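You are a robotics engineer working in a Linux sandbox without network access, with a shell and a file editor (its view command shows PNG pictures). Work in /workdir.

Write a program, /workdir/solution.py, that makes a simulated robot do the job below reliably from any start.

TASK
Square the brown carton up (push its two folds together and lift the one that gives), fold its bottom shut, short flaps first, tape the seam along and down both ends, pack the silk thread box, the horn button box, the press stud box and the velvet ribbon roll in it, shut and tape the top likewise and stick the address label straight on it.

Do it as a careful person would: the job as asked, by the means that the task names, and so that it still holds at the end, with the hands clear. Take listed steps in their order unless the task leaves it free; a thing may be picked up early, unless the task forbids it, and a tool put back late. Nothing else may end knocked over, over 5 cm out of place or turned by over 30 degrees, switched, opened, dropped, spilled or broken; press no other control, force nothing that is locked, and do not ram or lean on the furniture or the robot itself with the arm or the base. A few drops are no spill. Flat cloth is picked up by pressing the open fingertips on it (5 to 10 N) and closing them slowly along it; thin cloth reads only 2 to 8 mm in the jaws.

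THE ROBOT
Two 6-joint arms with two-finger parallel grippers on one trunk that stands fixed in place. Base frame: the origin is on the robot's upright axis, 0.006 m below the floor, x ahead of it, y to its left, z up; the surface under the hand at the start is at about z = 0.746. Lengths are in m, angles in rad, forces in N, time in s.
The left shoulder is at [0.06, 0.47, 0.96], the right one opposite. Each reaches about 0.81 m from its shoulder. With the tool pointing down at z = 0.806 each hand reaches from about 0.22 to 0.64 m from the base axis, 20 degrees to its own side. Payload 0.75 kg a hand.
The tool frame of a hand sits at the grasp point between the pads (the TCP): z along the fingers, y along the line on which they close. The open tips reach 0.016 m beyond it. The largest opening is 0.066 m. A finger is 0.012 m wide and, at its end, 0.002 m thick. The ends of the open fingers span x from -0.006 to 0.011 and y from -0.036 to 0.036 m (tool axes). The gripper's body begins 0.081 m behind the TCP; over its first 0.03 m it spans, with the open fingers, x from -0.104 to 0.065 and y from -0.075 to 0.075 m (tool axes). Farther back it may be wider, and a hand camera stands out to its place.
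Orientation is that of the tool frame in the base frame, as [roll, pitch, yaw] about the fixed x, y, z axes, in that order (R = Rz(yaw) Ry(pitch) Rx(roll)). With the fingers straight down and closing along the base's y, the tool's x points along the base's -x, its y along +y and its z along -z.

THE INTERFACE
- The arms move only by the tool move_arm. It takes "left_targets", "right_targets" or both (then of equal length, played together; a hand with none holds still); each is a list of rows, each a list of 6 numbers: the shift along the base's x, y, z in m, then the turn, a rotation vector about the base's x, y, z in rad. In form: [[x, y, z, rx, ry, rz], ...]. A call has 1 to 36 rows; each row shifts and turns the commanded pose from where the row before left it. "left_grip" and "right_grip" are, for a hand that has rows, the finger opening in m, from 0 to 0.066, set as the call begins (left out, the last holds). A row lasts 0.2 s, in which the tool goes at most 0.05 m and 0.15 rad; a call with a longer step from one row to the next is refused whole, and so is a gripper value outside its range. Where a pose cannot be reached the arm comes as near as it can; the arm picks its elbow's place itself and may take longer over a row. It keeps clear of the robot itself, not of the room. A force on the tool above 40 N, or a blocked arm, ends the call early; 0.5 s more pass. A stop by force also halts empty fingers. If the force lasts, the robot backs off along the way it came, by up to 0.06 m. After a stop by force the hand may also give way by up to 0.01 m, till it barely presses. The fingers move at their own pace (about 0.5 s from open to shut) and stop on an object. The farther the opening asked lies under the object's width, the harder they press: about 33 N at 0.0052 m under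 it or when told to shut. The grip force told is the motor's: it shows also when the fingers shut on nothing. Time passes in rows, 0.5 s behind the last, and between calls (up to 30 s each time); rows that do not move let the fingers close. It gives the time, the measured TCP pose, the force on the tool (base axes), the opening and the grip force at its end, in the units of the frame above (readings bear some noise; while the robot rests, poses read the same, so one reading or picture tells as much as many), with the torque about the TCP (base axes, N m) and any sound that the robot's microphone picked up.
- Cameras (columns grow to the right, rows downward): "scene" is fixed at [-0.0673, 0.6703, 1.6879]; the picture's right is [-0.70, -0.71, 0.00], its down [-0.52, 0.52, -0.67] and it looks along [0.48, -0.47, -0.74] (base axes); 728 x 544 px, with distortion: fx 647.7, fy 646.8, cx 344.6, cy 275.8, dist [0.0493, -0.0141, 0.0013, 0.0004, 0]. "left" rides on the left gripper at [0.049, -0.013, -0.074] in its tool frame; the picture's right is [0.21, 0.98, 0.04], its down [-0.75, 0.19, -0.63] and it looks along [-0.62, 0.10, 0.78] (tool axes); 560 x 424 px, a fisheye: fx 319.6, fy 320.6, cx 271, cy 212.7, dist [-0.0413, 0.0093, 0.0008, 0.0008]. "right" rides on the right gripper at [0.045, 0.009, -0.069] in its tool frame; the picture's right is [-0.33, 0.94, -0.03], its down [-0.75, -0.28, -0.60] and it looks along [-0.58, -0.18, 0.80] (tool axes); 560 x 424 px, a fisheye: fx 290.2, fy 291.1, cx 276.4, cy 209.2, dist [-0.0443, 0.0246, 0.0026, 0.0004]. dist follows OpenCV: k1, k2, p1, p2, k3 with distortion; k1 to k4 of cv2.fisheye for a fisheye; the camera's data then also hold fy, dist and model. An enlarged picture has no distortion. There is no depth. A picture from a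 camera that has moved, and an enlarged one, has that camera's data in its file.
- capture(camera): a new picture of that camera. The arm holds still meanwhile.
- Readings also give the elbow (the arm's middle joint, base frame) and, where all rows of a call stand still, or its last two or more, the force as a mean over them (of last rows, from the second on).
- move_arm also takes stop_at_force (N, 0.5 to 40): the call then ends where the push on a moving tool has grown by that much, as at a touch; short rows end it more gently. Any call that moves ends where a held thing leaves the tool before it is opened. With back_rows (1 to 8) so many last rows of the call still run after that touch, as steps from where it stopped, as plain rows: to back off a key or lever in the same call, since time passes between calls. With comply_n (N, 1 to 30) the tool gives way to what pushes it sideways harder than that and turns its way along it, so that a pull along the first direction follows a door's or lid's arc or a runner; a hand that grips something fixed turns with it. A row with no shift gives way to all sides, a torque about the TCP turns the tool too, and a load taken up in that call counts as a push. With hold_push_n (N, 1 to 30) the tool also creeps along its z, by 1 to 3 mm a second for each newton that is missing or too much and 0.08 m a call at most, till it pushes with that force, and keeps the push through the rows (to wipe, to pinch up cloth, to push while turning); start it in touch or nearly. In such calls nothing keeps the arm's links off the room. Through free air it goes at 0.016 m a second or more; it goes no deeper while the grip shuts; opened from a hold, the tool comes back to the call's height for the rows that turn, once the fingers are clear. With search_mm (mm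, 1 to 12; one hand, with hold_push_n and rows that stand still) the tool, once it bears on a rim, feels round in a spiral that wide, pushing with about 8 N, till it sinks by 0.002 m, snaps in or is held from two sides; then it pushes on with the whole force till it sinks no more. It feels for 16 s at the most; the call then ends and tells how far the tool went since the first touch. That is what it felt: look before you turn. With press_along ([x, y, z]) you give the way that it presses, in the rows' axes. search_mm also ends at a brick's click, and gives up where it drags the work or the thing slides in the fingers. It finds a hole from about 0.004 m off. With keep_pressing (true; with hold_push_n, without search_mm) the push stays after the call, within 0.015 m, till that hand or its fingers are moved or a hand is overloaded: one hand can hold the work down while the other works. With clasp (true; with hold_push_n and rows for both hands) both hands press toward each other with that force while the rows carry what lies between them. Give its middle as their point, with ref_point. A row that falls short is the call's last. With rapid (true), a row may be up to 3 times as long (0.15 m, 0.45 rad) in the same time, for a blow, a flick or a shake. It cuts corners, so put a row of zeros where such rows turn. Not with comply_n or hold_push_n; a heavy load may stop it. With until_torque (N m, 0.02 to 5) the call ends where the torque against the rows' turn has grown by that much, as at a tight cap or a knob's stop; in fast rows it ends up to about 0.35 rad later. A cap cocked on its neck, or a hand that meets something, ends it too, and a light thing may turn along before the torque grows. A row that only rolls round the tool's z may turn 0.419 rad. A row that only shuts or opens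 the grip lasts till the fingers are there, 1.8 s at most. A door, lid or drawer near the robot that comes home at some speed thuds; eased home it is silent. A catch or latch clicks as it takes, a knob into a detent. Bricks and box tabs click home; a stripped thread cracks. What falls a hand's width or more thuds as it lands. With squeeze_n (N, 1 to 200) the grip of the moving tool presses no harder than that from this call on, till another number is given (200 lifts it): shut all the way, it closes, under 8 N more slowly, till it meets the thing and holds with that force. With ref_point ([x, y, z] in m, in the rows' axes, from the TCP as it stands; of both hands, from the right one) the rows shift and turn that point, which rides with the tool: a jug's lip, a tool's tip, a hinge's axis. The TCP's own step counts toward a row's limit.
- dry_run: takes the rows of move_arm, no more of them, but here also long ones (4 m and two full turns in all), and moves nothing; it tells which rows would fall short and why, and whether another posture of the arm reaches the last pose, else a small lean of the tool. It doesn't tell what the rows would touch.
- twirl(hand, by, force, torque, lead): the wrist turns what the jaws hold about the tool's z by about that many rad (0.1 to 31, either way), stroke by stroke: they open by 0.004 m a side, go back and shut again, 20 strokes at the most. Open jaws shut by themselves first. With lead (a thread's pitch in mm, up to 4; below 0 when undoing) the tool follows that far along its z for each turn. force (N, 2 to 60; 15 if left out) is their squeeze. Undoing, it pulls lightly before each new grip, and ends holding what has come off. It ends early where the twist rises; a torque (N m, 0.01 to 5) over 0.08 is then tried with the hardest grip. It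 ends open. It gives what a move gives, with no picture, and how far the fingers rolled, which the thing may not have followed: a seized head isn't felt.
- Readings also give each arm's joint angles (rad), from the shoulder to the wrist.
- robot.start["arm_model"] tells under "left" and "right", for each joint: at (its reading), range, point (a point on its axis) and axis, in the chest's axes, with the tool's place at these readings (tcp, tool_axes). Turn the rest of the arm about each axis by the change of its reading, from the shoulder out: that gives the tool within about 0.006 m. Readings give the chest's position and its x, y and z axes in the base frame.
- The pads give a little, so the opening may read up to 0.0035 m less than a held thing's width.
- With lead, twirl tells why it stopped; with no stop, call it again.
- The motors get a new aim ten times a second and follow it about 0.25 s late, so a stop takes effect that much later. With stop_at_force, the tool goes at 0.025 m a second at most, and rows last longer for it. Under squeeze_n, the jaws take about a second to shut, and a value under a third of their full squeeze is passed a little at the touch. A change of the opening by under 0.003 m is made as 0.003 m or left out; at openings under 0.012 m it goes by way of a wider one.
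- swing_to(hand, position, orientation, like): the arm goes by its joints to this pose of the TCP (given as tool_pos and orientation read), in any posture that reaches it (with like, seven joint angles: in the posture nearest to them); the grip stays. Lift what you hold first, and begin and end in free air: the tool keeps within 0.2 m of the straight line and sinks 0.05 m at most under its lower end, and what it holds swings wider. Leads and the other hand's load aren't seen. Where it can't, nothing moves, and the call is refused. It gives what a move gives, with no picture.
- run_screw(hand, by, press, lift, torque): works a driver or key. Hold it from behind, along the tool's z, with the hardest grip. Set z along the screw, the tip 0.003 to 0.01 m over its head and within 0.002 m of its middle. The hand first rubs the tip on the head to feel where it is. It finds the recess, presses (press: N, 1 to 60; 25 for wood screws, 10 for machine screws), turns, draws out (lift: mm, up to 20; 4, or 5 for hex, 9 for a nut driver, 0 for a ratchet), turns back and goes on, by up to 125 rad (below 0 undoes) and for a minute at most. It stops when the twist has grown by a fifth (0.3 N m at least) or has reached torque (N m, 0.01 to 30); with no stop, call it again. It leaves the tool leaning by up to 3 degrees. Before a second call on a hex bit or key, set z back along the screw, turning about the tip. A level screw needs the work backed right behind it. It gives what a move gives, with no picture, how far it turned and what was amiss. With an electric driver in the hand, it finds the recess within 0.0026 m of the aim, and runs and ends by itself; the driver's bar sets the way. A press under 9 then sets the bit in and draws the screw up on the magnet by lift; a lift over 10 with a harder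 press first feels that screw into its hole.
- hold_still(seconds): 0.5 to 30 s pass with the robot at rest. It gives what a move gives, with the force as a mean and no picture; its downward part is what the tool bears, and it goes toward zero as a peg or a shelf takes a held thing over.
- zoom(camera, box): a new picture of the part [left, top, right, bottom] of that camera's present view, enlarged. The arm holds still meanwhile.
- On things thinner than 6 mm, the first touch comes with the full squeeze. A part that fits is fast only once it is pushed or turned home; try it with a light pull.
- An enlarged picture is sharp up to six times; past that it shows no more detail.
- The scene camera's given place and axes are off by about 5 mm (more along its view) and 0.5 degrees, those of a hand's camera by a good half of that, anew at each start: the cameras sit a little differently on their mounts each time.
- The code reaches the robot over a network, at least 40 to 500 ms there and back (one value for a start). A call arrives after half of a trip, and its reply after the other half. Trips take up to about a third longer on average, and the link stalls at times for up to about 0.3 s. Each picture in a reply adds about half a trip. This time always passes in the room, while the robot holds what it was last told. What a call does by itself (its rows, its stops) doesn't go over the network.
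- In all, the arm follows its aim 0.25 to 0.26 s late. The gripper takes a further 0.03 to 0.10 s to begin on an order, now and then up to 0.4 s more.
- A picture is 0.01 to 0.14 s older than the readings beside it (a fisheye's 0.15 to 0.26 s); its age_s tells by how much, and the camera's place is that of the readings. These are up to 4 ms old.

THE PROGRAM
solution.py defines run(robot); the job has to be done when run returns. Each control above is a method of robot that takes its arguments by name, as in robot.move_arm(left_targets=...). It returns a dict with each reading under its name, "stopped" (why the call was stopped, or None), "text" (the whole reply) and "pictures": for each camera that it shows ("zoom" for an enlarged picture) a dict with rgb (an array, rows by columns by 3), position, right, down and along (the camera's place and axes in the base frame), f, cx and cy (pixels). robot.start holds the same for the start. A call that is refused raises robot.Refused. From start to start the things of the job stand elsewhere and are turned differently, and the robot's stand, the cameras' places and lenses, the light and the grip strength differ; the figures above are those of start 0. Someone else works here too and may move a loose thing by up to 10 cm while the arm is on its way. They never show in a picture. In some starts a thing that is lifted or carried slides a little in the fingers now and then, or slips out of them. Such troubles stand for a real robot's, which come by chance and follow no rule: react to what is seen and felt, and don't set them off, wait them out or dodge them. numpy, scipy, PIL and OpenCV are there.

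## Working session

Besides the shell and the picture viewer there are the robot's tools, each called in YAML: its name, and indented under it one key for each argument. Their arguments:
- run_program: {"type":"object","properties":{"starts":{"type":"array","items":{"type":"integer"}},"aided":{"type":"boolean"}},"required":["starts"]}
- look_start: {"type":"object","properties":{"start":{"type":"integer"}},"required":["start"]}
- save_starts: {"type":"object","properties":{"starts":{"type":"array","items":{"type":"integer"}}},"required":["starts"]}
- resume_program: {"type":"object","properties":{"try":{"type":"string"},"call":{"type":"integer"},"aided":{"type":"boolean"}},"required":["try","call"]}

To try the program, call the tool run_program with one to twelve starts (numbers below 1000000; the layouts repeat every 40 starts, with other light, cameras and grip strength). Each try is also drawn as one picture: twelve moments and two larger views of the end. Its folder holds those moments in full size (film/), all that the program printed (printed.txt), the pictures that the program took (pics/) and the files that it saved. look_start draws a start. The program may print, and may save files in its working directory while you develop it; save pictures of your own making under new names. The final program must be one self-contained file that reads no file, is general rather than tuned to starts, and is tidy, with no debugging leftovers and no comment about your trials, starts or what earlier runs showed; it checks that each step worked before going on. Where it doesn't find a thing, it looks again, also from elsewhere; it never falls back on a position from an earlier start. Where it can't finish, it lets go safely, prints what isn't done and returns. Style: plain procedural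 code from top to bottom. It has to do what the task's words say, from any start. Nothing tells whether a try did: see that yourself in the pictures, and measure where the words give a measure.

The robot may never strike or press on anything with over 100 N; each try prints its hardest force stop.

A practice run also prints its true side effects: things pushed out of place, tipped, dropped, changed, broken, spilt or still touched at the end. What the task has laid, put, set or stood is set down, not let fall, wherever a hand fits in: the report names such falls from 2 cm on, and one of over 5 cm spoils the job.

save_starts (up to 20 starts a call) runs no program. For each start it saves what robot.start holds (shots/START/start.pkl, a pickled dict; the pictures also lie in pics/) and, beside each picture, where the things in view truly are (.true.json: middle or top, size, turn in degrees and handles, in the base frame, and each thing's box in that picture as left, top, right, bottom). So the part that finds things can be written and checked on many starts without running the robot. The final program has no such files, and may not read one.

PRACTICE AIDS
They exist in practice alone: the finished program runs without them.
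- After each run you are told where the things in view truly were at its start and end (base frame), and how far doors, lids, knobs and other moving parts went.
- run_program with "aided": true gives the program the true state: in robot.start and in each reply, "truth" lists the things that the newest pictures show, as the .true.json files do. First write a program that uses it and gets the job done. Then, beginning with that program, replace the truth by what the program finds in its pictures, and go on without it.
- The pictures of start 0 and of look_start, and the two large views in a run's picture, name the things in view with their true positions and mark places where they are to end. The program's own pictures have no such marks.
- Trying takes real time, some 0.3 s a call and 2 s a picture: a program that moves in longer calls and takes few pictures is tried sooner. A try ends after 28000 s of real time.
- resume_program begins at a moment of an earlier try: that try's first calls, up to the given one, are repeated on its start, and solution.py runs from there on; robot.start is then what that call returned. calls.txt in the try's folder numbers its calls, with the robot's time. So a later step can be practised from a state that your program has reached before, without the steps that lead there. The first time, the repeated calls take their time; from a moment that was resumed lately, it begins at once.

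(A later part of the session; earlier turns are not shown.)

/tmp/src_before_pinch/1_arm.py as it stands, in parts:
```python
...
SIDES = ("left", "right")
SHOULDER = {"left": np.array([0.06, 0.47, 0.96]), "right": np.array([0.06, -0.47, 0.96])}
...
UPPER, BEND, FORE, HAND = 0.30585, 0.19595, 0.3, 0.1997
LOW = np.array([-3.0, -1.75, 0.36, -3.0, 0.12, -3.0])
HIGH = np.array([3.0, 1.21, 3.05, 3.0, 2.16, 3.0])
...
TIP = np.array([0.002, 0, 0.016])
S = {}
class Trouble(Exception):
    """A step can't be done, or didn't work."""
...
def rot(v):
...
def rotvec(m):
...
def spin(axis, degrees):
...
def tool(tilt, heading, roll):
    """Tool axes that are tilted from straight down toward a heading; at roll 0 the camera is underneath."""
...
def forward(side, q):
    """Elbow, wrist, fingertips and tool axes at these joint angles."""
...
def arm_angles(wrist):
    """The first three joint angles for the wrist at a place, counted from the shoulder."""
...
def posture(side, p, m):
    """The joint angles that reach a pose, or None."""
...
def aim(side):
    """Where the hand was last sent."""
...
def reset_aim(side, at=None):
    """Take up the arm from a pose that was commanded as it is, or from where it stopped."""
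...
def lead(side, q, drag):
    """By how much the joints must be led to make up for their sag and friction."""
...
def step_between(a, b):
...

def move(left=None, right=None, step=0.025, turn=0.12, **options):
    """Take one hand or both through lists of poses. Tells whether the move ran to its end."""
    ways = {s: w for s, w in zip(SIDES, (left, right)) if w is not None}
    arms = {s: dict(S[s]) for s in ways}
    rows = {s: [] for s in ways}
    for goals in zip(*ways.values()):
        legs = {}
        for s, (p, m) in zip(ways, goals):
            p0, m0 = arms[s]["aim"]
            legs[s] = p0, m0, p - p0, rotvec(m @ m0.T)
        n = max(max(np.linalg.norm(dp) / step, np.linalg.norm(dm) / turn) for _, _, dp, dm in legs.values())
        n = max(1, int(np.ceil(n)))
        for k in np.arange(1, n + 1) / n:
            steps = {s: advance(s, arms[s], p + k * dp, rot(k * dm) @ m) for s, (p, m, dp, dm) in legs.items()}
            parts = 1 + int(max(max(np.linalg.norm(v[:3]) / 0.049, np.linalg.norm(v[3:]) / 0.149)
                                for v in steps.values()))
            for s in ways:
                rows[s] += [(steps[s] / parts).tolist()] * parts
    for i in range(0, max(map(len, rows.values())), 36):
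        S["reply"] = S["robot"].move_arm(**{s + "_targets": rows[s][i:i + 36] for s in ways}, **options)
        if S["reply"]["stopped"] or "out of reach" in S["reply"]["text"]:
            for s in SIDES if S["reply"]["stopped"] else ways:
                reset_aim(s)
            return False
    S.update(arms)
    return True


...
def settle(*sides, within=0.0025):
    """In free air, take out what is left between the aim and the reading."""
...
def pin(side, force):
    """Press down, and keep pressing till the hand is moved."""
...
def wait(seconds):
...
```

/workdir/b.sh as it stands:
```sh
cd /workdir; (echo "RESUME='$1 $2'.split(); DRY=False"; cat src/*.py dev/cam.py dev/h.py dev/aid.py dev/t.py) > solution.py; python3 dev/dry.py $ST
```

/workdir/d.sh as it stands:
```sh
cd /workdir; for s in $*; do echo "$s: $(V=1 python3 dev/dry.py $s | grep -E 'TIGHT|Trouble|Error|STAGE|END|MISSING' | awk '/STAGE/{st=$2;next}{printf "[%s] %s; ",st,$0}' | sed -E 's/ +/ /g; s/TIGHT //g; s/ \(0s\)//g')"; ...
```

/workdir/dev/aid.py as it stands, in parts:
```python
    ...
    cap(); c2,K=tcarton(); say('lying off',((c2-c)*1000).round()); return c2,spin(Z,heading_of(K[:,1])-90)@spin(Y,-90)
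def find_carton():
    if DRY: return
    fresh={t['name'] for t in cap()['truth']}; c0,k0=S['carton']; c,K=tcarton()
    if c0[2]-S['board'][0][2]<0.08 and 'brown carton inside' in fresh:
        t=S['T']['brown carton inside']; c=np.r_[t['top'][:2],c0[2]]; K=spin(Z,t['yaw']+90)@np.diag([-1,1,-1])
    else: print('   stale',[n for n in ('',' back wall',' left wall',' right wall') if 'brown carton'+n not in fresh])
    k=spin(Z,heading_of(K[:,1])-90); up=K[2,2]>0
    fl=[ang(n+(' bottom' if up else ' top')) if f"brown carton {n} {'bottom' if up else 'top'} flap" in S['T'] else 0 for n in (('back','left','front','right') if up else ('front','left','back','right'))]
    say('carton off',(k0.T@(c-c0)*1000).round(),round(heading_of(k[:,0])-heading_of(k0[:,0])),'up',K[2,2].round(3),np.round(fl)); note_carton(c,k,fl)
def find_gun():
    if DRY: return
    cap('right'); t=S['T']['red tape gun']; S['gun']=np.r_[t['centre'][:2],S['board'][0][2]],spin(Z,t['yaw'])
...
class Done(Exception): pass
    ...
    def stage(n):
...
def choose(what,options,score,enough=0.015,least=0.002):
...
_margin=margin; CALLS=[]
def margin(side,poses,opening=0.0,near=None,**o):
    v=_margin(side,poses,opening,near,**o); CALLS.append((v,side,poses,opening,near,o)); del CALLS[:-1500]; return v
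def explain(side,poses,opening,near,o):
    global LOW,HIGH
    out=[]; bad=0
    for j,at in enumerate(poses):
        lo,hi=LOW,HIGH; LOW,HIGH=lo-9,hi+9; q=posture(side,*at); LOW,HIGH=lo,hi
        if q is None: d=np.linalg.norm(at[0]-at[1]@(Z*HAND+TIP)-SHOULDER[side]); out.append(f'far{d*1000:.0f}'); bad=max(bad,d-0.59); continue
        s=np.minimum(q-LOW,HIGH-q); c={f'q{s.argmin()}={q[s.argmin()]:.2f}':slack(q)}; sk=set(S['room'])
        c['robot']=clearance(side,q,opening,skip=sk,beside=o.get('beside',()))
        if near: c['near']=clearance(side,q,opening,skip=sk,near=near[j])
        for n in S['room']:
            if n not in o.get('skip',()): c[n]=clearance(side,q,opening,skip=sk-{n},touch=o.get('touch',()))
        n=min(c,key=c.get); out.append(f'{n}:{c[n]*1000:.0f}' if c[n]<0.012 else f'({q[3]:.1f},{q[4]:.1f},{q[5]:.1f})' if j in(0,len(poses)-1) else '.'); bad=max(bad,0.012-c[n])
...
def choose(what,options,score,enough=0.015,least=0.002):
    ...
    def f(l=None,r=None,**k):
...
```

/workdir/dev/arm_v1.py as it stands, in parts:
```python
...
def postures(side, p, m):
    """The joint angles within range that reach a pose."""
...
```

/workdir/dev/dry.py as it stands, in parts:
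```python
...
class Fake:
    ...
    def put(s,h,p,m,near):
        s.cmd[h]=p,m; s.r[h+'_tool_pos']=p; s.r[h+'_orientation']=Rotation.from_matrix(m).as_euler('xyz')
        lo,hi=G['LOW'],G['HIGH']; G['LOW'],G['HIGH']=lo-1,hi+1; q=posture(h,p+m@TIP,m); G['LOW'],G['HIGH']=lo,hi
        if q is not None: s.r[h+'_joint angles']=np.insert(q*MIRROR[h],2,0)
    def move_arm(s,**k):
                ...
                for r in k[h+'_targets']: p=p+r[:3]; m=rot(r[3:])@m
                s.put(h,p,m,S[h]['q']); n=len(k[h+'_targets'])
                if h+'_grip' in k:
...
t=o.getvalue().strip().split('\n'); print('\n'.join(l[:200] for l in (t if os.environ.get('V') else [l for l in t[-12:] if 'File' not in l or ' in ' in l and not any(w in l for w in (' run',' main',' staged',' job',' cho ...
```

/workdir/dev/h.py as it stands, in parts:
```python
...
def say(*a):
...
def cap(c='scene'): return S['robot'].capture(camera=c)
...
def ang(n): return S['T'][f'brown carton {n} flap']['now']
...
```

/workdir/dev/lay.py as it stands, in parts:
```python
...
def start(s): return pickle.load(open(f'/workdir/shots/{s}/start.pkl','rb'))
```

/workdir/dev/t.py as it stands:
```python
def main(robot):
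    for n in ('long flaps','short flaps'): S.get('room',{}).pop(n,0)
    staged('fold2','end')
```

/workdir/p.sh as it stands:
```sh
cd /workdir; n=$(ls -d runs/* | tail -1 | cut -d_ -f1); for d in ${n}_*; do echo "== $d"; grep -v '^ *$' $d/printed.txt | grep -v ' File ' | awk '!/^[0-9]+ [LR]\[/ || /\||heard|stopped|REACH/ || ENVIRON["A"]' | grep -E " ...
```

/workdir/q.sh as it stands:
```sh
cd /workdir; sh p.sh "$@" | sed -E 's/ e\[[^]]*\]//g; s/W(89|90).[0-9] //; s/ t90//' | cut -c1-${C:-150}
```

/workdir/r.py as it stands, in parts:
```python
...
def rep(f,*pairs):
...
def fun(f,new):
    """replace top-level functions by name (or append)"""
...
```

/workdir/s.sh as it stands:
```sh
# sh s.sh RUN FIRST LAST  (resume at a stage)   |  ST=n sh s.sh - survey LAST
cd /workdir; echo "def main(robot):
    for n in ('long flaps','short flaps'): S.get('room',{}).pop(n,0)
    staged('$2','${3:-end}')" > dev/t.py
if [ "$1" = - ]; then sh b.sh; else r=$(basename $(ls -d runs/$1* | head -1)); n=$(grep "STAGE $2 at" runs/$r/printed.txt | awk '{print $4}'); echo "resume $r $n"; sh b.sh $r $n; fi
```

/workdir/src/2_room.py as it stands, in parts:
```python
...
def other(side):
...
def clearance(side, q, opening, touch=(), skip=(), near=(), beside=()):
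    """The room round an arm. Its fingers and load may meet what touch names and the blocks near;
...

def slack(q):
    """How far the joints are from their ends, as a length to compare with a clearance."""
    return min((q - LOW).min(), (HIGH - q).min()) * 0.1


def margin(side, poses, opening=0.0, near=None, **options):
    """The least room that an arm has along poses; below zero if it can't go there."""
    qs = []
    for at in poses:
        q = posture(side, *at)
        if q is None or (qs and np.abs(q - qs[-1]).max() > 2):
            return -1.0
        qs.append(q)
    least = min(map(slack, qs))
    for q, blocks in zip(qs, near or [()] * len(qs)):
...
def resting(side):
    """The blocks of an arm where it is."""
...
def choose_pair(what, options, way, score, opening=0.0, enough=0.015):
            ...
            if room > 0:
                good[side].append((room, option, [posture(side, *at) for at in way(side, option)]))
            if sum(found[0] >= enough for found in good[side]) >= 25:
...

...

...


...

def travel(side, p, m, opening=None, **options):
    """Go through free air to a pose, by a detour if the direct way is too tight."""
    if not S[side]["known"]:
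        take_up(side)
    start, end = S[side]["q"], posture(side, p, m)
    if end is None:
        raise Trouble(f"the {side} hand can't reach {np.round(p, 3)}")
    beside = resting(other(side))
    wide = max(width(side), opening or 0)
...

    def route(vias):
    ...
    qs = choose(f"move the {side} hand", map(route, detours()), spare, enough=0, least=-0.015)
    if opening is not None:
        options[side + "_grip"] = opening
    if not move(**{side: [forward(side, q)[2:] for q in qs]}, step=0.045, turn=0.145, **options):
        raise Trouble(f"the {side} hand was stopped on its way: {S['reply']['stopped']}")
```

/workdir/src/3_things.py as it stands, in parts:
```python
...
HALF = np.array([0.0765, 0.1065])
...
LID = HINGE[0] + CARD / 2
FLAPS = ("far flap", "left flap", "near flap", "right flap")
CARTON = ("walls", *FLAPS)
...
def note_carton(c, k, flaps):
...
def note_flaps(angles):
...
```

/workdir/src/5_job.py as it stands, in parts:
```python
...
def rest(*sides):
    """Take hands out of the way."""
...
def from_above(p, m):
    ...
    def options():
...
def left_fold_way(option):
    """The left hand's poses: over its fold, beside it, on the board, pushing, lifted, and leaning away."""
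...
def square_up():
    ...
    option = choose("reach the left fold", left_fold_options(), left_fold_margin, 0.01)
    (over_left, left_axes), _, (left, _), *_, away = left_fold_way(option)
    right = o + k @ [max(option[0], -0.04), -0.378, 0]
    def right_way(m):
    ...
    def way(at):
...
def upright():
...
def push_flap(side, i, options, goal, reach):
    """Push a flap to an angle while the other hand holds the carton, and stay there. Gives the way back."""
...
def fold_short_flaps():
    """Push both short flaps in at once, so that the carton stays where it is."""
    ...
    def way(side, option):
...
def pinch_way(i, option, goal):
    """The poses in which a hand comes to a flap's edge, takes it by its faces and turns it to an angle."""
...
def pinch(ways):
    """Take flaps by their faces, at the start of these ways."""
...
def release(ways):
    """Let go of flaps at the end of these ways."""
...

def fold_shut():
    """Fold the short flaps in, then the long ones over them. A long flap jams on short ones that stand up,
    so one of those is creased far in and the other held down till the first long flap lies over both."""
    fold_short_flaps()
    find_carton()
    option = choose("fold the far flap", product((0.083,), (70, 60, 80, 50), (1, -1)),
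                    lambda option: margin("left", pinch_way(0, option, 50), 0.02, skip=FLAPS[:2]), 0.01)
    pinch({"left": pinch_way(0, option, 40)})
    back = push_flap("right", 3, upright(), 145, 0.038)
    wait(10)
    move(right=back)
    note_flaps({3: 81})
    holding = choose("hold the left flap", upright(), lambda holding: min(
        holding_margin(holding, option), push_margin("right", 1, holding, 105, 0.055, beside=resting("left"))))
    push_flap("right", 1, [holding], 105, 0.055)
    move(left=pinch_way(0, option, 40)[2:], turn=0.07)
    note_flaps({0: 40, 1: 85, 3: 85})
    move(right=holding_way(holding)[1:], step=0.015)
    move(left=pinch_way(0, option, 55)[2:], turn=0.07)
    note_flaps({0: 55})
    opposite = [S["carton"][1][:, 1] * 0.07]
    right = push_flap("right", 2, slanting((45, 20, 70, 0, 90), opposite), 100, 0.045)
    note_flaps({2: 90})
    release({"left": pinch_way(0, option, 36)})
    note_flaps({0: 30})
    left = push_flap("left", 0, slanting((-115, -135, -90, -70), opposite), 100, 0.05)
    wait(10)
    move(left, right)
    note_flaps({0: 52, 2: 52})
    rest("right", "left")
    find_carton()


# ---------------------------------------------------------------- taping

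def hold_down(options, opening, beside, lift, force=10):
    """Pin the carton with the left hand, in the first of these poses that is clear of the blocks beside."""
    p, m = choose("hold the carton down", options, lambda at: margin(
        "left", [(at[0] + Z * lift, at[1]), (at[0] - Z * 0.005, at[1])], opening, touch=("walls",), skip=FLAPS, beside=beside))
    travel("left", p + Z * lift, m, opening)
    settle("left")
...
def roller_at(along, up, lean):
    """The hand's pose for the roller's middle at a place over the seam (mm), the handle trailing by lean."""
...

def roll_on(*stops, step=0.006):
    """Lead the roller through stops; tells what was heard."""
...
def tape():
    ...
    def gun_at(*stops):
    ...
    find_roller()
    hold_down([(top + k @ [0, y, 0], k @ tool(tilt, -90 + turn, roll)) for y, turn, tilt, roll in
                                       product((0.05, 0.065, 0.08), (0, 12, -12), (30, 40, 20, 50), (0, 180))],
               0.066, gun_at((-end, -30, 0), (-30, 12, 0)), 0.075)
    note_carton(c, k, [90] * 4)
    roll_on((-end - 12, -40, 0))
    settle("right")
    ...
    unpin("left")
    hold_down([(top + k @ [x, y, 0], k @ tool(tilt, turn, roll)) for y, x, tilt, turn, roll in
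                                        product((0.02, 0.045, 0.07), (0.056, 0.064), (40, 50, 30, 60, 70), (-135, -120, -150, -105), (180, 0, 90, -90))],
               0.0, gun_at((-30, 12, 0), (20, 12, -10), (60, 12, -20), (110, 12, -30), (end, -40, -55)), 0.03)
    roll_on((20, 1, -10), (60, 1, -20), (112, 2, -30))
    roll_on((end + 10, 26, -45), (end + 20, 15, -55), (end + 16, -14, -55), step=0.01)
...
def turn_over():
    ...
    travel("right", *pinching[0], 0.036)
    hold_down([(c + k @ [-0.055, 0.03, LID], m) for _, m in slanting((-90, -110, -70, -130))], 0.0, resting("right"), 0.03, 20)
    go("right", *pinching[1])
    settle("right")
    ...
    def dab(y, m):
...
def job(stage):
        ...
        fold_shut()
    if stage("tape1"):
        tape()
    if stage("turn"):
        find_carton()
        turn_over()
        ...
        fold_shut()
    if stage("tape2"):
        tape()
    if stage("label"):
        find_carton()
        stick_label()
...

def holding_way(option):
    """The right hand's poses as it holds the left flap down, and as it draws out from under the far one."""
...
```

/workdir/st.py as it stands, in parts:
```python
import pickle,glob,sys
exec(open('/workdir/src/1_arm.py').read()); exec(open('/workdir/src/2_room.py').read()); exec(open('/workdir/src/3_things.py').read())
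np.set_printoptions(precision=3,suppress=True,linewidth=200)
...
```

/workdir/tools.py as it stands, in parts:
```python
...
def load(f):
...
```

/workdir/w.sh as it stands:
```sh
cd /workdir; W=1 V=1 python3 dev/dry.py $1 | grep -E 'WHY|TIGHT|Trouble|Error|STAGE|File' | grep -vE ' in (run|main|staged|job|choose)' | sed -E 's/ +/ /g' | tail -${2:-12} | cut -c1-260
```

resume_program:
  try: "082_start9"
  call: 281
  aided: true

```text
start 9: the program ran to its end; ended at 1144 s after 122 calls; force stops 0; side effects: none; picture: runs/083_start9/film.png
truly, at the start (base frame, m): brown carton middle [0.449, -0.078, 0.745], turned -93.0 degrees; silk thread box middle [0.343, 0.147, 0.76], turned -145.0 degrees; brown carton inside top [0.405, -0.076, 0.821], turned -93.0 degrees; horn button box middle [0.376, 0.245, 0.759], turned 87.0 degrees; press stud box middle [0.566, 0.259, 0.757], turned 161.0 degrees; velvet ribbon roll middle [0.427, 0.128, 0.757], turned 50.0 degrees; address label middle [0.535, 0.143, 0.818], turned -93.0 degrees; label feeder middle [0.561, 0.142, 0.78], turned -93.0 degrees; brown carton front bottom flap middle [0.361, -0.074, 0.745], turned to 0.0 degrees (shut 90.0, open 0.0); brown carton left bottom flap middle [0.366, -0.044, 0.751], turned to 0.0 degrees (shut 90.0, open 0.0); brown carton back bottom flap middle [0.353, -0.223, 0.754], turned to 0.0 degrees (shut 90.0, open 0.0); brown carton left wall middle [0.451, -0.048, 0.751], turned to 2.0 degrees (shut 90.0, open 0.0); brown carton right bottom flap middle [0.356, -0.254, 0.747], turned to -0.0 degrees (shut 90.0, open 0.0); black project board middle [0.441, -0.153, 0.737], turned -93.0 degrees; brown carton back wall middle [0.442, -0.228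, 0.754], turned to 178.0 degrees (shut 90.0, open 0.0); brown carton right wall middle [0.44, -0.258, 0.747], turned to 2.0 degrees (shut 90.0, open 0.0)
truly, at the end (base frame, m): brown carton middle [0.472, -0.169, 0.795], turned -40.0 degrees; silk thread box middle [0.417, -0.179, 0.767], turned -39.0 degrees; horn button box middle [0.365, -0.237, 0.766], turned -37.0 degrees; press stud box middle [0.426, -0.293, 0.764], turned -39.0 degrees; velvet ribbon roll middle [0.477, -0.235, 0.764], turned -71.0 degrees; address label middle [0.382, -0.244, 0.877], turned -130.0 degrees; brown carton back top flap middle [0.395, -0.265, 0.869], turned to 53.2 degrees (shut 90.0, open 0.0); brown carton back wall middle [0.376, -0.289, 0.795], turned to 90.9 degrees (shut 90.0, open 0.0); brown carton right top flap middle [0.476, -0.273, 0.844], turned to 87.8 degrees (shut 90.0, open 0.0); brown carton left top flap middle [0.371, -0.185, 0.844], turned to 87.5 degrees (shut 90.0, open 0.0); red tape gun middle [0.446, -0.487, 0.772], turned 5.0 degrees; brown carton front top flap middle [0.454, -0.191, 0.872], turned to 48.1 degrees (shut 90.0, open 0.0); brown carton right wall middle [0.506, -0.297, 0.795], turned to 89.1 degrees (shut 90.0, open 0.0); brown carton left wall middle [0.341, -0.161, 0.795], turned to 89.1 degrees (shut 90.0, open 0.0); brown carton right bottom flap middle [0.476, -0.273, 0.748], turned to 89.7 degrees (shut 90.0, open 0.0); black project board middle [0.441, -0.153, 0.737], turned -93.0 degrees
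truly, parts that move: brown carton front bottom flap turns from 90 (shut) to 0 (open) degrees: 0 at the start, 0 to 90.2 on the way, 90 at the end; brown carton left bottom flap turns from 90 (shut) to 0 (open) degrees: 0 at the start, 0 to 89.9 on the way, 89.7 at the end; brown carton back bottom flap turns from 90 (shut) to 0 (open) degrees: 0 at the start, 0 to 90 on the way, 90 at the end; brown carton left wall turns from 90 (shut) to 0 (open) degrees: 2 at the start, 2 to 89.9 on the way, 89.1 at the end; brown carton right bottom flap turns from 90 (shut) to 0 (open) degrees: -0 at the start, -0 to 89.9 on the way, 89.7 at the end; brown carton back wall turns from 90 (shut) to 0 (open) degrees: 178 at the start, 90.1 to 178 on the way, 90.9 at the end; brown carton right wall turns from 90 (shut) to 0 (open) degrees: 2 at the start, 2 to 89.9 on the way, 89.1 at the end; brown carton right top flap turns from 90 (shut) to 0 (open) degrees: 11.9 at the start, -32.9 to 135.9 on the way, 87.8 at the end
```

```bash
cd /workdir && sh q.sh | tail -n +16
```

```text
300 R[396 -170 938] F[0 1 -5] | c[461,-112,795] y-54 BT=-32 FT=38 LT=87 RT=85 
 TIGHT push the near flap: 7 (0s)
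301 L[371 -75 879] F[-4 7 4] g2.5 | c[463,-110,795] y-54 BT=-32 FT=53 LT=88 RT=87 
302 R[261 -173 948] F[0 0 3] | c[463,-110,795] y-54 BT=-32 FT=54 LT=88 RT=87 
303 R[346 -107 879] F[2 4 26] | c[452,-121,795] y-57 BT=60 FT=54 LT=88 RT=88 
304 L[369 -75 891] F[-2 -16 -1] g2.5 | c[448,-122,795] y-57 BT=68 FT=34 LT=88 RT=89 
305 L[379 -68 889] F[0 -9 -2] g19.8 | c[441,-123,795] y-54 BT=78 FT=19 LT=89 RT=89 
306 L[339 -42 915] F[4 -9 -3] g19.4 | c[438,-121,795] y-53 BT=81 FT=23 LT=89 RT=89 
307 L[411 -60 946] F[1 -1 4] | c[437,-122,795] y-53 BT=81 FT=23 LT=89 RT=89 
308 L[385 -88 864] F[1 6 16] | c[436,-122,795] y-52 BT=82 FT=55 LT=89 RT=89 
310 L[412 -58 948] F[0 0 -4] R[262 -173 946] F[4 4 -3] | c[427,-124,795] y-50 BT=45 FT=30 LT=86 RT=87 
 stale []
 carton off [-31. 5. 0.] 4 up -1.0 [30. 86. 45. 87.] 
STAGE tape2 at 313
 gun slip [0 3 0] roller [14 -164 -27] off [12 -6 8] H 
327 L[332 -140 855] F[-1 0 12] g65.5 | c[437,-118,795] y-55 BT=88 FT=26 LT=90 RT=90 
328 L[332 -140 854] F[-1 1 12] g65.5 | c[437,-118,795] y-55 BT=90 FT=26 LT=90 RT=90 
336 R[460 -269 977] F[10 -2 -4] g22.0 | c[437,-118,795] y-55 BT=90 FT=25 LT=90 RT=90 
345 L[409 -120 873] F[10 -6 4] | c[437,-118,795] y-55 BT=90 FT=43 LT=90 RT=90 
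346 L[398 -121 879] F[12 -8 -3] | c[431,-116,795] y-53 BT=90 FT=42 LT=90 RT=90 
348 L[403 -129 876] F[-3 13 17] | c[431,-117,795] y-53 BT=90 FT=44 LT=90 RT=90 
349 L[404 -128 875] F[3 5 13] | c[431,-116,795] y-53 BT=90 FT=44 LT=90 RT=90 
351 R[268 -30 1017] F[1 -7 4] g23.0 | c[430,-117,795] y-53 BT=90 FT=66 LT=90 RT=90 
352 R[205 35 947] F[-3 2 -1] g21.6 | c[430,-117,795] y-53 BT=53 FT=69 LT=89 RT=88 
353 R[209 29 950] F[-2 13 -8] g22.0 | c[422,-125,795] y-50 BT=53 FT=60 LT=88 RT=88 
355 R[216 16 954] F[-5 14 -6] g23.0 | c[422,-125,795] y-50 BT=53 FT=59 LT=88 RT=88 
356 R[216 14 954] F[-6 14 -6] g23.4 | c[421,-126,795] y-49 BT=53 FT=58 LT=88 RT=88 
357 R[219 11 954] F[-6 14 -6] g23.4 | c[420,-127,795] y-48 BT=53 FT=55 LT=88 RT=88 
358 R[228 5 952] F[-2 9 -7] g23.4 | c[414,-136,795] y-42 BT=53 FT=40 LT=87 RT=88 
359 R[229 2 951] F[-4 11 -7] g23.4 | c[412,-140,795] y-40 BT=53 FT=37 LT=87 RT=88 
360 R[231 -1 950] F[-4 11 -7] g23.4 | c[414,-142,795] y-39 BT=53 FT=37 LT=87 RT=88 
361 R[235 -5 949] F[-3 10 -7] g23.4 | c[417,-146,795] y-39 BT=53 FT=37 LT=87 RT=88 
362 R[239 -8 949] F[-3 10 -8] g23.4 | c[420,-149,795] y-38 BT=53 FT=37 LT=87 RT=88 
363 R[241 -11 949] F[-3 11 -6] g23.4 | c[422,-151,795] y-38 BT=53 FT=37 LT=87 RT=88 
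364 R[244 -13 950] F[-3 10 -7] g23.4 | c[425,-154,795] y-38 BT=53 FT=37 LT=87 RT=88 
365 R[246 -16 924] F[-3 3 0] g23.4 | c[427,-156,795] y-38 BT=53 FT=37 LT=87 RT=88 
366 R[271 -46 954] F[-1 9 -6] g23.0 | c[432,-161,795] y-38 BT=52 FT=36 LT=86 RT=88 
367 R[289 -66 964] F[0 10 -6] g22.3 | c[446,-175,795] y-37 BT=52 FT=35 LT=86 RT=88 
368 R[302 -80 970] F[1 9 -2] g21.6 | c[455,-184,795] y-37 BT=52 FT=34 LT=86 RT=88 
STAGE label at 379
 stale []
 carton off [-15. -81. 0.] 13 up -1.0 [34. 86. 52. 88.] 
 TIGHT stick the label on: 13 (0s)
389 L[358 -222 899] F[-5 8 17] g1.4 | c[460,-184,795] y-37 BT=57 FT=51 LT=88 RT=88 
391 R[420 -244 853] F[-1 0 9] | c[470,-172,795] y-40 BT=86 FT=80 LT=89 RT=90 
392 R[420 -243 848] F[-2 0 12] | c[470,-170,795] y-40 BT=90 FT=84 LT=90 RT=90 
393 L[361 -217 869] F[1 -5 0] g12.2 | c[471,-170,795] y-40 BT=90 FT=84 LT=90 RT=90 
397 R[420 -245 916] F[0 1 -6] | c[472,-169,795] y-40 BT=53 FT=48 LT=88 RT=88 
399 R[398 -237 888] F[0 0 -5] | c[472,-169,795] y-40 BT=55 FT=48 LT=88 RT=88 
400 R[378 -221 888] F[-1 -1 -5] | c[472,-169,795] y-40 BT=54 FT=48 LT=88 RT=88 
403 R[300 -420 1002] F[7 3 2] | c[472,-169,795] y-40 BT=53 FT=48 LT=88 RT=88 
STAGE end at 403
END 403 1144
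```

```bash
cd /workdir && python3 - <<'E'
import pickle
s=pickle.load(open('shots/9/start.pkl','rb'))
for h in('left','right'): print([j['range'] for j in s['arm_model'][h]['joints']] if 'joints' in s['arm_model'][h] else s['arm_model'][h])
E
ST=9 sh s.sh - survey end; time sh d.sh 0 1 2 3 4 5
```

```text
{'at': [0.5243, 0.20159, 0.0, 1.5139, 0.00209, 1.4392, 0.5229], 'range': [[-3.05433, 3.05433], [-1.81514, 1.22173], [0.0, 0.0], [0.03491, 3.10669], [-3.05433, 3.05433], [-1.8326, 2.19911], [-3.05433, 3.05433]], 'point': [[0.06, 0.47, -0.048], [0.06, 0.47, 0.0], [0.06, 0.47, 0.0], [0.1625, 0.4107, 0.282], [0.3338, 0.3116, 0.2532], [0.4195, 0.2621, 0.2388], [0.4182, 0.2626, 0.134]], 'axis': [[0.0, 0.0, -1.0], [0.5006, 0.8657, 0.0], [0.0, 0.0, 0.0], [0.5006, 0.8657, 0.0], [-0.8566, 0.4954, 0.1441], [0.5004, 0.8658, -0.002], [0.0122, -0.0047, 0.9999]], 'slides': [False, False, False, False, False, False, False], 'tcp': [0.4171, 0.263, 0.039], 'tool_axes': [[-0.9999, 0.0004, 0.0114], [0.0005, 1.0, 0.0047], [-0.0114, 0.0047, -0.9999]]}
{'at': [0.90949, 0.30823, 0.0, 1.2226, 0.00052, 1.62455, 0.90792], 'range': [[-3.05433, 3.05433], [-1.81514, 1.22173], [0.0, 0.0], [0.03491, 3.10669], [-3.05433, 3.05433], [-1.8326, 2.19911], [-3.05433, 3.05433]], 'point': [[0.06, -0.47, -0.0481], [0.06, -0.47, 0.0], [0.06, -0.47, 0.0], [0.1508, -0.3534, 0.2678], [0.2735, -0.1957, 0.2758], [0.3348, -0.1168, 0.2797], [0.3339, -0.1179, 0.175]], 'axis': [[0.0, 0.0, 1.0], [-0.7892, 0.6141, 0.0], [0.0, 0.0, 0.0], [-0.7892, 0.6141, 0.0], [0.6136, 0.7886, 0.0399], [-0.7892, 0.6141, 0.0004], [-0.0089, -0.0107, -0.9999]], 'slides': [False, False, False, False, False, False, False], 'tcp': [0.3331, -0.1189, 0.08], 'tool_axes': [[-1.0, -0.0007, 0.0081], [-0.0008, 0.9999, -0.0107], [-0.0081, -0.0107, -0.9999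]]}
Traceback (most recent call last):
  File "/workdir/solution.py", line 893, in fold_shut
Trouble: there is no room to hold the left flap

END 46 125
0: [room] Trouble: the carton's left fold is out of reach; [room] END 2 0; 
1: [room] Trouble: there is no room to set the velvet ribbon roll down; [room] END 8 17; 
2: [room] move the left hand: -3 (1s); [stand] stand the carton up: 12; [fold1] push the right flap: 9 (1s); [fold1] Trouble: there is no room to hold the left flap; [fold1] END 57 168; 
3: [room] Trouble: there is no room to set the silk thread box down; [room] END 8 17; 
4: [stand] stand the carton up: 6; [fold1] push the right flap: 9 (1s); [fold1] Trouble: there is no room to hold the left flap; [fold1] END 56 149; 
5: [stand] Trouble: there is no room to stand the carton up; [stand] END 16 48; 
real	0m21.285s
user	0m21.077s
sys	0m0.353s
```

```bash
cd /workdir && cp -r src /tmp/src_083 && python3 - <<'E'
from r import *
A='src/1_arm.py'; R='src/2_room.py'
rep(A,'LOW = np.array([-3.0, -1.75, 0.36, -3.0, 0.12, -3.0])','LOW = np.array([-3.0, -1.75, 0.36, -3.0, -1.78, -3.0])')
fun(A,'''def posture(side, p, m, bend=0):
    """The joint angles that reach a pose, with the wrist bent down (1), up (-1) or either way; or None."""
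    wrist = p - m @ (Z * HAND + TIP) - SHOULDER[side]
    if not 0.05 < np.linalg.norm(wrist) < UPPER + FORE:
        return None
    q0, q1, q2 = arm_angles(wrist)
    n = (rot(Z * q0) @ rot(Y * (q1 + q2))).T @ m
    for s in [bend] if bend else (1, -1):
        q = np.array([q0, q1, q2, math.atan2(s * n[1, 2], s * n[0, 2]),
                      s * math.atan2(math.hypot(n[0, 2], n[1, 2]), n[2, 2]), math.atan2(s * n[2, 1], -s * n[2, 0])])
        if np.all(q >= LOW) and np.all(q <= HIGH):
            return q
    return None


def advance(side, arm, q):
    """Move an arm's aim on to these joint angles, and give the row that leads there."""
    drag = np.clip(arm["drag"] + (q - arm["q"]) / 0.002, -1, 1)
    trim = arm["trim"] * np.exp(-np.abs(q - arm["q"]).max() / 0.5)
    sent = forward(side, np.clip(q + lead(side, q, drag) + trim, LOW - 0.04, HIGH + 0.005))[2:]
    row = step_between(arm["sent"], sent)
    arm.update(sent=sent, aim=forward(side, q)[2:], q=q, drag=drag, trim=trim)
    return row


def move(left=None, right=None, step=0.025, turn=0.12, **options):
    """Take one hand or both straight through lists of poses. Tells whether the move ran to its end."""
    ways = {s: [aim(s), *way] for s, way in zip(SIDES, (left, right)) if way is not None}
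    routes = {s: [S[s]["q"]] for s in ways}
    for legs in zip(*(zip(way, way[1:]) for way in ways.values())):
        legs = [(p0, m0, p - p0, rotvec(m @ m0.T)) for (p0, m0), (p, m) in legs]
        n = 1 + int(max(max(np.linalg.norm(dp) / step, np.linalg.norm(dm) / turn) for _, _, dp, dm in legs))
        for (s, (p, m, dp, dm)), k in product(zip(ways, legs), np.arange(1, n + 1) / n):
            q = posture(s, p + k * dp, rot(k * dm) @ m, np.sign(S[s]["q"][4]))
            if q is None or np.abs(q - routes[s][-1]).max() > 1.5:
                raise Trouble(f"the {s} hand can't reach {np.round(p + k * dp, 3)}")
            routes[s].append(q)
    return drive({s: route[1:] for s, route in routes.items()}, **options)
''')
rep(A,'def move(left','''def drive(routes, **options):
    """Take arms through lists of joint angles. Tells whether the move ran to its end."""
    arms = {s: dict(S[s]) for s in routes}
    rows = {s: [] for s in routes}
    for qs in zip(*routes.values()):
        steps = {s: advance(s, arms[s], q) for s, q in zip(routes, qs)}
        parts = 1 + int(max(max(np.linalg.norm(v[:3]) / 0.049, np.linalg.norm(v[3:]) / 0.149) for v in steps.values()))
        for s in routes:
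            rows[s] += [(steps[s] / parts).tolist()] * parts
    for i in range(0, max(map(len, rows.values())), 36):
        S["reply"] = S["robot"].move_arm(**{s + "_targets": rows[s][i:i + 36] for s in routes}, **options)
        if S["reply"]["stopped"] or "out of reach" in S["reply"]["text"]:
            for s in SIDES if S["reply"]["stopped"] else routes:
                reset_aim(s)
            return False
    S.update(arms)
    return True


def move(left''')
fun(R,'''def slack(q):
    """How far the joints are from their ends and the wrist from straight, as a length to compare with a clearance."""
    return min((q - LOW).min(), (HIGH - q).min(), abs(q[4]) - 0.1) * 0.1


def margin(side, poses, opening=0.0, near=None, **options):
    """The least room that an arm has along poses; below zero if it can't go there."""
    least, qs = postures(side, poses)
    for q, blocks in zip(qs, near or [()] * len(qs)):
        least = min(least, clearance(side, q, opening, near=blocks, **options))
        if least < -0.005:
            break
    return least
''')
rep(R,'def margin(side','''def postures(side, poses):
    """The least slack and the joint angles along poses. The wrist bends the way that takes less turning, if it can."""
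    found = [(-1.0, [])]
    for bend in (1, -1):
        qs = []
        for at in poses:
            q = posture(side, *at, bend)
            if q is None or (qs and np.abs(q - qs[-1]).max() > 1.5):
                break
            qs.append(q)
        else:
            found.append((min(map(slack, qs)), qs))
    return max(found, key=lambda f: min(f[0], 0.02) - 0.0001 * sum(abs(q[3]) for q in f[1][:1]))


def margin(side''',
'''def travel(side, p, m, opening=None, **options):
    """Go through free air to a pose, by a detour if the direct way is too tight."""''','''def travel(side, way, opening=None):
    """Go through free air to the first of some poses, by a detour if the direct line is too tight."""''',
'''    start, end = S[side]["q"], posture(side, p, m)
    if end is None:
        raise Trouble(f"the {side} hand can't reach {np.round(p, 3)}")
''','''    ahead = postures(side, way)[1] or postures(side, way[:1])[1]
    if not ahead:
        raise Trouble(f"the {side} hand can't reach {np.round(way[0][0], 3)}")
    start, end = S[side]["q"], ahead[0]
''','''    if opening is not None:
        options[side + "_grip"] = opening
    if not move(**{side: [forward(side, q)[2:] for q in qs]}, step=0.045, turn=0.145, **options):
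''','''    if not drive({side: qs}, **({} if opening is None else {side + "_grip": opening})):
''')
E
grep -n "travel(" src/5_job.py dev/aid.py
```

```text
src/5_job.py:9:        travel(side, np.array([0.3, sign * 0.42, 1.0]), tool(0, 0, 0))
src/5_job.py:54:        travel(side, *from_above(*at)[0], 0.066)
src/5_job.py:98:    travel(side, p + Z * 0.05, m)
src/5_job.py:178:    travel("left", over_left, left_axes, 0.0)
src/5_job.py:179:    travel("right", right + Z * 0.09, right_axes, 0.0)
src/5_job.py:246:    travel("right", *poses[0], 0.04)
src/5_job.py:302:    travel(side, *way[0], 0.0)
src/5_job.py:318:        travel(side, *ways[side][0], 0.0)
src/5_job.py:344:        travel(side, *ways[side][0], 0.036)
src/5_job.py:411:    travel("left", p + Z * lift, m, opening)
src/5_job.py:424:    travel("right", p + Z * 0.09, m, 0.05)
src/5_job.py:442:    travel("right", p + Z * 0.1, m)
src/5_job.py:476:    travel("right", *roller_at(-end - 40, -30, 0))
src/5_job.py:552:    travel("right", *pinching[0], 0.036)
src/5_job.py:620:    travel("right", *poses[0])
src/5_job.py:653:    travel("left", *poses[0], 0.024)
src/5_job.py:663:    travel("left", *poses[0])
src/5_job.py:673:    travel("right", *dab(-0.01, m)[0], 0.0)
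dev/aid.py:115:    travel(side,*at(choose('look',product((0,20,-20,40,-40),tilts,ds,(180,90,-90,0)),lambda o:margin(side,[at(o)],0.066,beside=resting(other(side))))),0.066); return cap(side)
```

```bash
cd /workdir && python3 - <<'E'
from r import *
rep(J,'travel(side, np.array([0.3, sign * 0.42, 1.0]), tool(0, 0, 0))','travel(side, [(np.array([0.3, sign * 0.42, 1.0]), tool(0, 0, 0))])',
'travel(side, *from_above(*at)[0], 0.066)','travel(side, from_above(*at), 0.066)',
'travel(side, p + Z * 0.05, m)','travel(side, [(p + Z * 0.05, m), (p, m)])',
'travel("left", over_left, left_axes, 0.0)','travel("left", left_fold_way(option), 0.0)',
'(over_left, left_axes), _, (left, _), *_, away','_, _, (left, left_axes), *_, away',
'travel("right", right + Z * 0.09, right_axes, 0.0)','travel("right", right_way(right_axes), 0.0)',
'travel("right", *poses[0], 0.04)','travel("right", poses, 0.04)',
'travel(side, *way[0], 0.0)','travel(side, way, 0.0)',
'travel(side, *ways[side][0], 0.0)','travel(side, ways[side], 0.0)',
'travel(side, *ways[side][0], 0.036)','travel(side, ways[side], 0.036)',
'travel("left", p + Z * lift, m, opening)','travel("left", [(p + Z * lift, m), (p, m)], opening)',
'travel("right", p + Z * 0.09, m, 0.05)','travel("right", [(p + Z * 0.09, m), (p, m)], 0.05)',
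'travel("right", p + Z * 0.1, m)','travel("right", [(p + Z * 0.1, m), (p, m)])',
'travel("right", *roller_at(-end - 40, -30, 0))','travel("right", taping_way())',
'travel("right", *pinching[0], 0.036)','travel("right", pinching + rolling + lowering, 0.036)',
'travel("right", *poses[0])','travel("right", poses)',
'travel("left", *poses[0], 0.024)','travel("left", poses, 0.024)',
'travel("left", *poses[0])','travel("left", poses)',
'travel("right", *dab(-0.01, m)[0], 0.0)','travel("right", dab(-0.01, m), 0.0)',
'def roll_on(','''def taping_way():
    return [roller_at(*stop) for stop in ((-160, -30, 0), (-110, -40, 0), (-125, 26, 0), (-30, 1, 0), (60, 1, -20),
                                          (130, 26, -45), (140, -14, -55), (110, -42, -55), (145, -42, -25), (145, 50, -25))]


def roll_on(''')
rep('src/2_room.py','[posture(side, *at) for at in way(side, option)]','postures(side, way(side, option))[1]')
rep('dev/aid.py',"travel(side,*at(choose('look',product((0,20,-20,40,-40),tilts,ds,(180,90,-90,0)),lambda o:margin(side,[at(o)],0.066,beside=resting(other(side))))),0.066)","travel(side,[at(choose('look',product((0,20,-20,40,-40),tilts,ds,(180,90,-90,0)),lambda o:margin(side,[at(o)],0.066,beside=resting(other(side)))))],0.066)",
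"q=posture(side,*at); LOW,HIGH=lo,hi","q=posture(side,*at); LOW,HIGH=lo,hi; qq=postures(side,poses)[1]; q=qq[j] if qq else q")
rep('dev/dry.py',"q=posture(h,p+m@TIP,m); G['LOW'],G['HIGH']=lo,hi","q=posture(h,p+m@TIP,m,np.sign(near[4])); G['LOW'],G['HIGH']=lo,hi",
"s.put(h,p,m,S[h]['q'])","s.put(h,p,m,sys._getframe(2).f_locals['arms'][h]['q'])")
E
ST=9 sh s.sh - survey end; sh w.sh 9
```

```text
Traceback (most recent call last):
  File "/workdir/solution.py", line 907, in fold_shut
Trouble: there is no room to hold the left flap

END 47 129
STAGE room at 2
STAGE square at 2
STAGE stand at 16
STAGE brace at 25
STAGE fold1 at 33
 TIGHT push the right flap: 9 (1s)
 WHY r z[ 0.37 0.07 -0.93] (-0.2,1.2,0.1) . . . . near flap:12 near flap:9 near flap:9 near flap:9 near flap:9
 WHY r z[-0.34 0.17 -0.93] q4=-1.68:10 . . . . near flap:12 near flap:12 near flap:12 near flap:12 near flap:12
 WHY r z[-0.08 0.37 -0.93] (0.3,1.3,0.0) . . . . . . . robot:10 robot:10
 WHY r z[ 0.05 0.47 -0.88] (0.3,1.1,-0.0) robot:9 robot:12 . . . . . near flap:10 near flap:9
 File "/workdir/solution.py", line 907, in fold_shut
Trouble: there is no room to hold the left flap
```

```bash
cd /workdir && python3 - <<'E'
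from r import *
s=open(J).read()
a=s.index('def holding_way'); s=s[:a].rstrip('\n')+'\n'; open(J,'w').write(s)
fun(J,'''def fold_shut():
    """Fold the short flaps in, then the long ones over them, and leave the left hand pressing on the seam.
    A long flap jams on short ones that stand up, so one of those is creased far in and the other held down
    till the first long flap lies over both."""
    fold_short_flaps()
    find_carton()
    option = choose("fold the far flap", product((0.083,), (70, 60, 80, 50), (1, -1)),
                    lambda option: margin("left", pinch_way(0, option, 60), 0.02, skip=FLAPS[:2], touch=("walls",)), 0.01)
    pinch({"left": pinch_way(0, option, 60)})
    back = push_flap("right", 1, upright(), 145, 0.038)
    wait(10)
    move(right=back)
    note_flaps({1: 82})
    back = push_flap("right", 3, slanting((90, 70, 110, 50), (-0.02, 0)), 105, 0.05)
    move(left=pinch_way(0, option, 60)[2:], turn=0.07)
    wait(5)
    move(left=pinch_way(0, option, 34)[-1:], turn=0.07)
    move(right=back)
    note_flaps({0: 33, 1: 86, 3: 86})
    back = push_flap("right", 2, slanting((70, 45, 90, 20), (0, 0.045)), 105, 0.045)
    note_flaps({2: 90})
    release({"left": pinch_way(0, option, 34)})
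    hold_seam()
    move(right=back[-1:])
    note_flaps({0: 90, 1: 90, 3: 90})


def slanting(headings, offset=(0, 0)):
    k = S["carton"][1]
    return [(k[:, :2] @ offset, k @ tool(tilt, heading, roll)) for tilt, heading, roll in
            product((35, 45, 25, 55, 65, 75), headings, (0, 180, 90, -90))]


def hold_down(ways, opening, beside, force=10):
    """Pin the carton with the left hand, by the first of these ways that is clear of the blocks beside."""
    way = choose("hold the carton down", ways, lambda way: margin("left", way, opening, touch=CARTON, beside=beside))
    travel("left", way, opening)
    settle("left")
    move(left=way[1:], step=0.008)
    pin("left", force)
''')
rep(J,'def fold_shut','''def hold_seam():
    """Bring the far flap down beside the near one, and pin both with the open left hand."""
    c, k = S["carton"]
    hold_down(([(c + k @ [x, y, LID + z], k @ tool(tilt, -90 + turn, roll)) for x, z in ((0.032, 0.08), (0.028, 0.045), (0.008, 0.025), (0, -0.006))]
               for y, turn, tilt, roll in product((0.08, 0.09), (0, 12, -12, 24, -24), (35, 45, 55, 25), (0, 180))),
              0.066, resting("right"))


def fold_shut''','''    hold_down([(top + k @ [0, y, 0], k @ tool(tilt, -90 + turn, roll)) for y, turn, tilt, roll in
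                                       product((0.05, 0.065, 0.08), (0, 12, -12), (30, 40, 20, 50), (0, 180))],
               0.066, gun_at((-end, -30, 0), (-30, 12, 0)), 0.075)
    note_carton(c, k, [90] * 4)
''','','''    hold_down([(top + k @ [x, y, 0], k @ tool(tilt, turn, roll)) for y, x, tilt, turn, roll in
                                        product((0.02, 0.045, 0.07), (0.056, 0.064), (40, 50, 30, 60, 70), (-135, -120, -150, -105), (180, 0, 90, -90))],
               0.0, gun_at((-30, 12, 0), (20, 12, -10), (60, 12, -20), (110, 12, -30), (end, -40, -55)), 0.03)
''','''    hold_down(([(top + k @ [x, y, z], k @ tool(tilt, turn, roll)) for z in (0.03, -0.006)] for y, x, tilt, turn, roll in
               product((0.02, 0.045, 0.07), (0.056, 0.064), (40, 50, 30, 60, 70), (-135, -120, -150, -105), (180, 0, 90, -90))),
              0.0, gun_at((-30, 12, 0), (20, 12, -10), (60, 12, -20), (110, 12, -30), (end, -40, -55)))
''','''    hold_down([(c + k @ [-0.055, 0.03, LID], m) for _, m in slanting((-90, -110, -70, -130))], 0.0, resting("right"), 0.03, 20)
''','''    hold_down(([(c + k @ [-0.055, y, LID + z], m) for z in (0.03, -0.006)] for y, (_, m) in
               product((0.03, 0.06, 0.08), slanting((-90, -110, -70, -130)))), 0.0, resting("right"), 20)
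''','''    if stage("tape1"):
''','''    if stage("tape1"):
        rest("right")
        find_carton()
''','''    if stage("tape2"):
''','''    if stage("tape2"):
        rest("right")
        find_carton()
''')
# truth: use only fresh walls
fun('dev/aid.py','''def xx(): pass''')
s=open('dev/aid.py').read()
a=s.index('def find_carton'); b=s.index('def find_gun')
s=s[:a]+'''def find_carton():
    if DRY: return
    fresh={t['name']:t for t in cap()['truth']}; c0,k0=S['carton']; up=c0[2]-S['board'][0][2]>0.08; sg=1 if up else -1
    at={'':(-sg*HALF[0],0,0),' back wall':(sg*HALF[0],0,0),' left wall':(0,HALF[1],0),' right wall':(0,-HALF[1],0)}
    at=[(np.array(v),np.array(fresh['brown carton'+n]['centre'])) for n,v in at.items() if 'brown carton'+n in fresh]
    v=least_squares(lambda v:np.r_[np.ravel([(c0+[v[0],v[1],0]+spin(Z,v[2])@k0@a-b)[:2] for a,b in at]),v[2]*1e-5],np.zeros(3)).x
    c,k=c0+[v[0],v[1],0],spin(Z,v[2])@k0
    fl=[ang(n+(' bottom' if up else ' top')) if f"brown carton {n} {'bottom' if up else 'top'} flap" in fresh else a for n,a in zip(('back','left','front','right') if up else ('front','left','back','right'),S['flaps'])]
    say('carton off',(k0.T@(c-c0)*1000).round(),round(v[2]),len(at),np.round(fl)); note_carton(c,k,fl)
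'''+s[b:].replace('def xx(): pass','')
open('dev/aid.py','w').write(s)
E
ST=9 sh s.sh - survey end; sh w.sh 9 30 | grep -v STAGE;  W=1 V=1 sh s.sh 082 fold2 end | grep -vE '^[0-9]+ [LR]\[|File'
```

```text
Traceback (most recent call last):
  File "/workdir/solution.py", line 1075, in turn_over
Trouble: there is no room to turn the carton over

END 117 319
 TIGHT push the left flap: 7 (1s)
 WHY r z[ 0.05 0.47 -0.88] (0.3,1.1,-0.0) robot:8 robot:10 . . near flap:12 near flap:9 right flap:8 right flap:9 far flap:7
 TIGHT push the right flap: 10 (1s)
 WHY r z[-0.35 0.45 -0.82] (0.6,1.7,2.8) . . . . . . . . near flap:10
 TIGHT move the left hand: -2 (2s)
 WHY r z[-0.43 0.56 -0.71] gun:4 gun:-13 . . . . . . . . . . . . . . . . . . . . (1.0,1.8,1.2)
 WHY r z[-0.43 0.56 -0.71] gun:4 gun:-13 . . . . . . . . . . . . . . . . . . . . (1.0,1.8,1.2)
 WHY r z[-0.43 0.56 -0.71] gun:4 gun:-13 . . . . . . . . . . . . . . . . . . . . (1.0,1.8,1.2)
 File "/workdir/solution.py", line 1075, in turn_over
Trouble: there is no room to turn the carton over
resume 082_start9 281
STAGE fold2 at 281
   TIGHT push the left flap: 12 (1s)
STAGE tape2 at 312
STAGE label at 364
STAGE end at 384
END 384 1087
```

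resume_program:
  try: "082_start9"
  call: 281
  aided: true

```text
start 9: the program ran to its end; ended at 1091 s after 98 calls; force stops 0; side effects: none; picture: runs/084_start9/film.png
truly, at the start (base frame, m): brown carton middle [0.449, -0.078, 0.745], turned -93.0 degrees; silk thread box middle [0.343, 0.147, 0.76], turned -145.0 degrees; brown carton inside top [0.405, -0.076, 0.821], turned -93.0 degrees; horn button box middle [0.376, 0.245, 0.759], turned 87.0 degrees; press stud box middle [0.566, 0.259, 0.757], turned 161.0 degrees; velvet ribbon roll middle [0.427, 0.128, 0.757], turned 50.0 degrees; address label middle [0.535, 0.143, 0.818], turned -93.0 degrees; label feeder middle [0.561, 0.142, 0.78], turned -93.0 degrees; brown carton front bottom flap middle [0.361, -0.074, 0.745], turned to 0.0 degrees (shut 90.0, open 0.0); brown carton left bottom flap middle [0.366, -0.044, 0.751], turned to 0.0 degrees (shut 90.0, open 0.0); brown carton back bottom flap middle [0.353, -0.223, 0.754], turned to 0.0 degrees (shut 90.0, open 0.0); brown carton left wall middle [0.451, -0.048, 0.751], turned to 2.0 degrees (shut 90.0, open 0.0); brown carton right bottom flap middle [0.356, -0.254, 0.747], turned to -0.0 degrees (shut 90.0, open 0.0); black project board middle [0.441, -0.153, 0.737], turned -93.0 degrees; brown carton back wall middle [0.442, -0.228, 0.754], turned to 178.0 degrees (shut 90.0, open 0.0); brown carton right wall middle [0.44, -0.258, 0.747], turned to 2.0 degrees (shut 90.0, open 0.0)
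truly, at the end (base frame, m): brown carton middle [0.477, -0.1, 0.795], turned -54.0 degrees; silk thread box middle [0.421, -0.096, 0.767], turned -55.0 degrees; velvet ribbon roll middle [0.467, -0.159, 0.764], turned -88.0 degrees; address label middle [0.401, -0.124, 0.848], turned -146.0 degrees; red tape gun middle [0.445, -0.488, 0.772], turned 5.0 degrees; brown carton back top flap middle [0.383, -0.167, 0.846], turned to 90.2 degrees (shut 90.0, open 0.0); brown carton right top flap middle [0.455, -0.2, 0.842], turned to 89.9 degrees (shut 90.0, open 0.0); brown carton back wall middle [0.352, -0.189, 0.795], turned to 89.6 degrees (shut 90.0, open 0.0); brown carton right wall middle [0.477, -0.232, 0.795], turned to 90.4 degrees (shut 90.0, open 0.0); brown carton front top flap middle [0.446, -0.123, 0.846], turned to 90.2 degrees (shut 90.0, open 0.0); brown carton left top flap middle [0.374, -0.089, 0.842], turned to 89.9 degrees (shut 90.0, open 0.0); black project board middle [0.441, -0.153, 0.737], turned -93.0 degrees; brown carton left wall middle [0.352, -0.058, 0.795], turned to 90.4 degrees (shut 90.0, open 0.0); brown carton left bottom flap middle [0.374, -0.089, 0.748], turned to 89.7 degrees (shut 90.0, open 0.0); label feeder middle [0.562, 0.142, 0.78], turned -93.0 degrees
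truly, parts that move: brown carton front bottom flap turns from 90 (shut) to 0 (open) degrees: 0 at the start, 0 to 90 on the way, 90 at the end; brown carton left bottom flap turns from 90 (shut) to 0 (open) degrees: 0 at the start, 0 to 89.7 on the way, 89.7 at the end; brown carton back bottom flap turns from 90 (shut) to 0 (open) degrees: 0 at the start, 0 to 90 on the way, 90 at the end; brown carton left wall turns from 90 (shut) to 0 (open) degrees: 2 at the start, 2 to 90.4 on the way, 90.4 at the end; brown carton right bottom flap turns from 90 (shut) to 0 (open) degrees: -0 at the start, -0 to 89.7 on the way, 89.7 at the end; brown carton back wall turns from 90 (shut) to 0 (open) degrees: 178 at the start, 89.6 to 178 on the way, 89.6 at the end; brown carton right wall turns from 90 (shut) to 0 (open) degrees: 2 at the start, 2 to 90.4 on the way, 90.4 at the end; brown carton front top flap turns from 90 (shut) to 0 (open) degrees: -32.9 at the start, -34.7 to 90.3 on the way, 90.2 at the end
```

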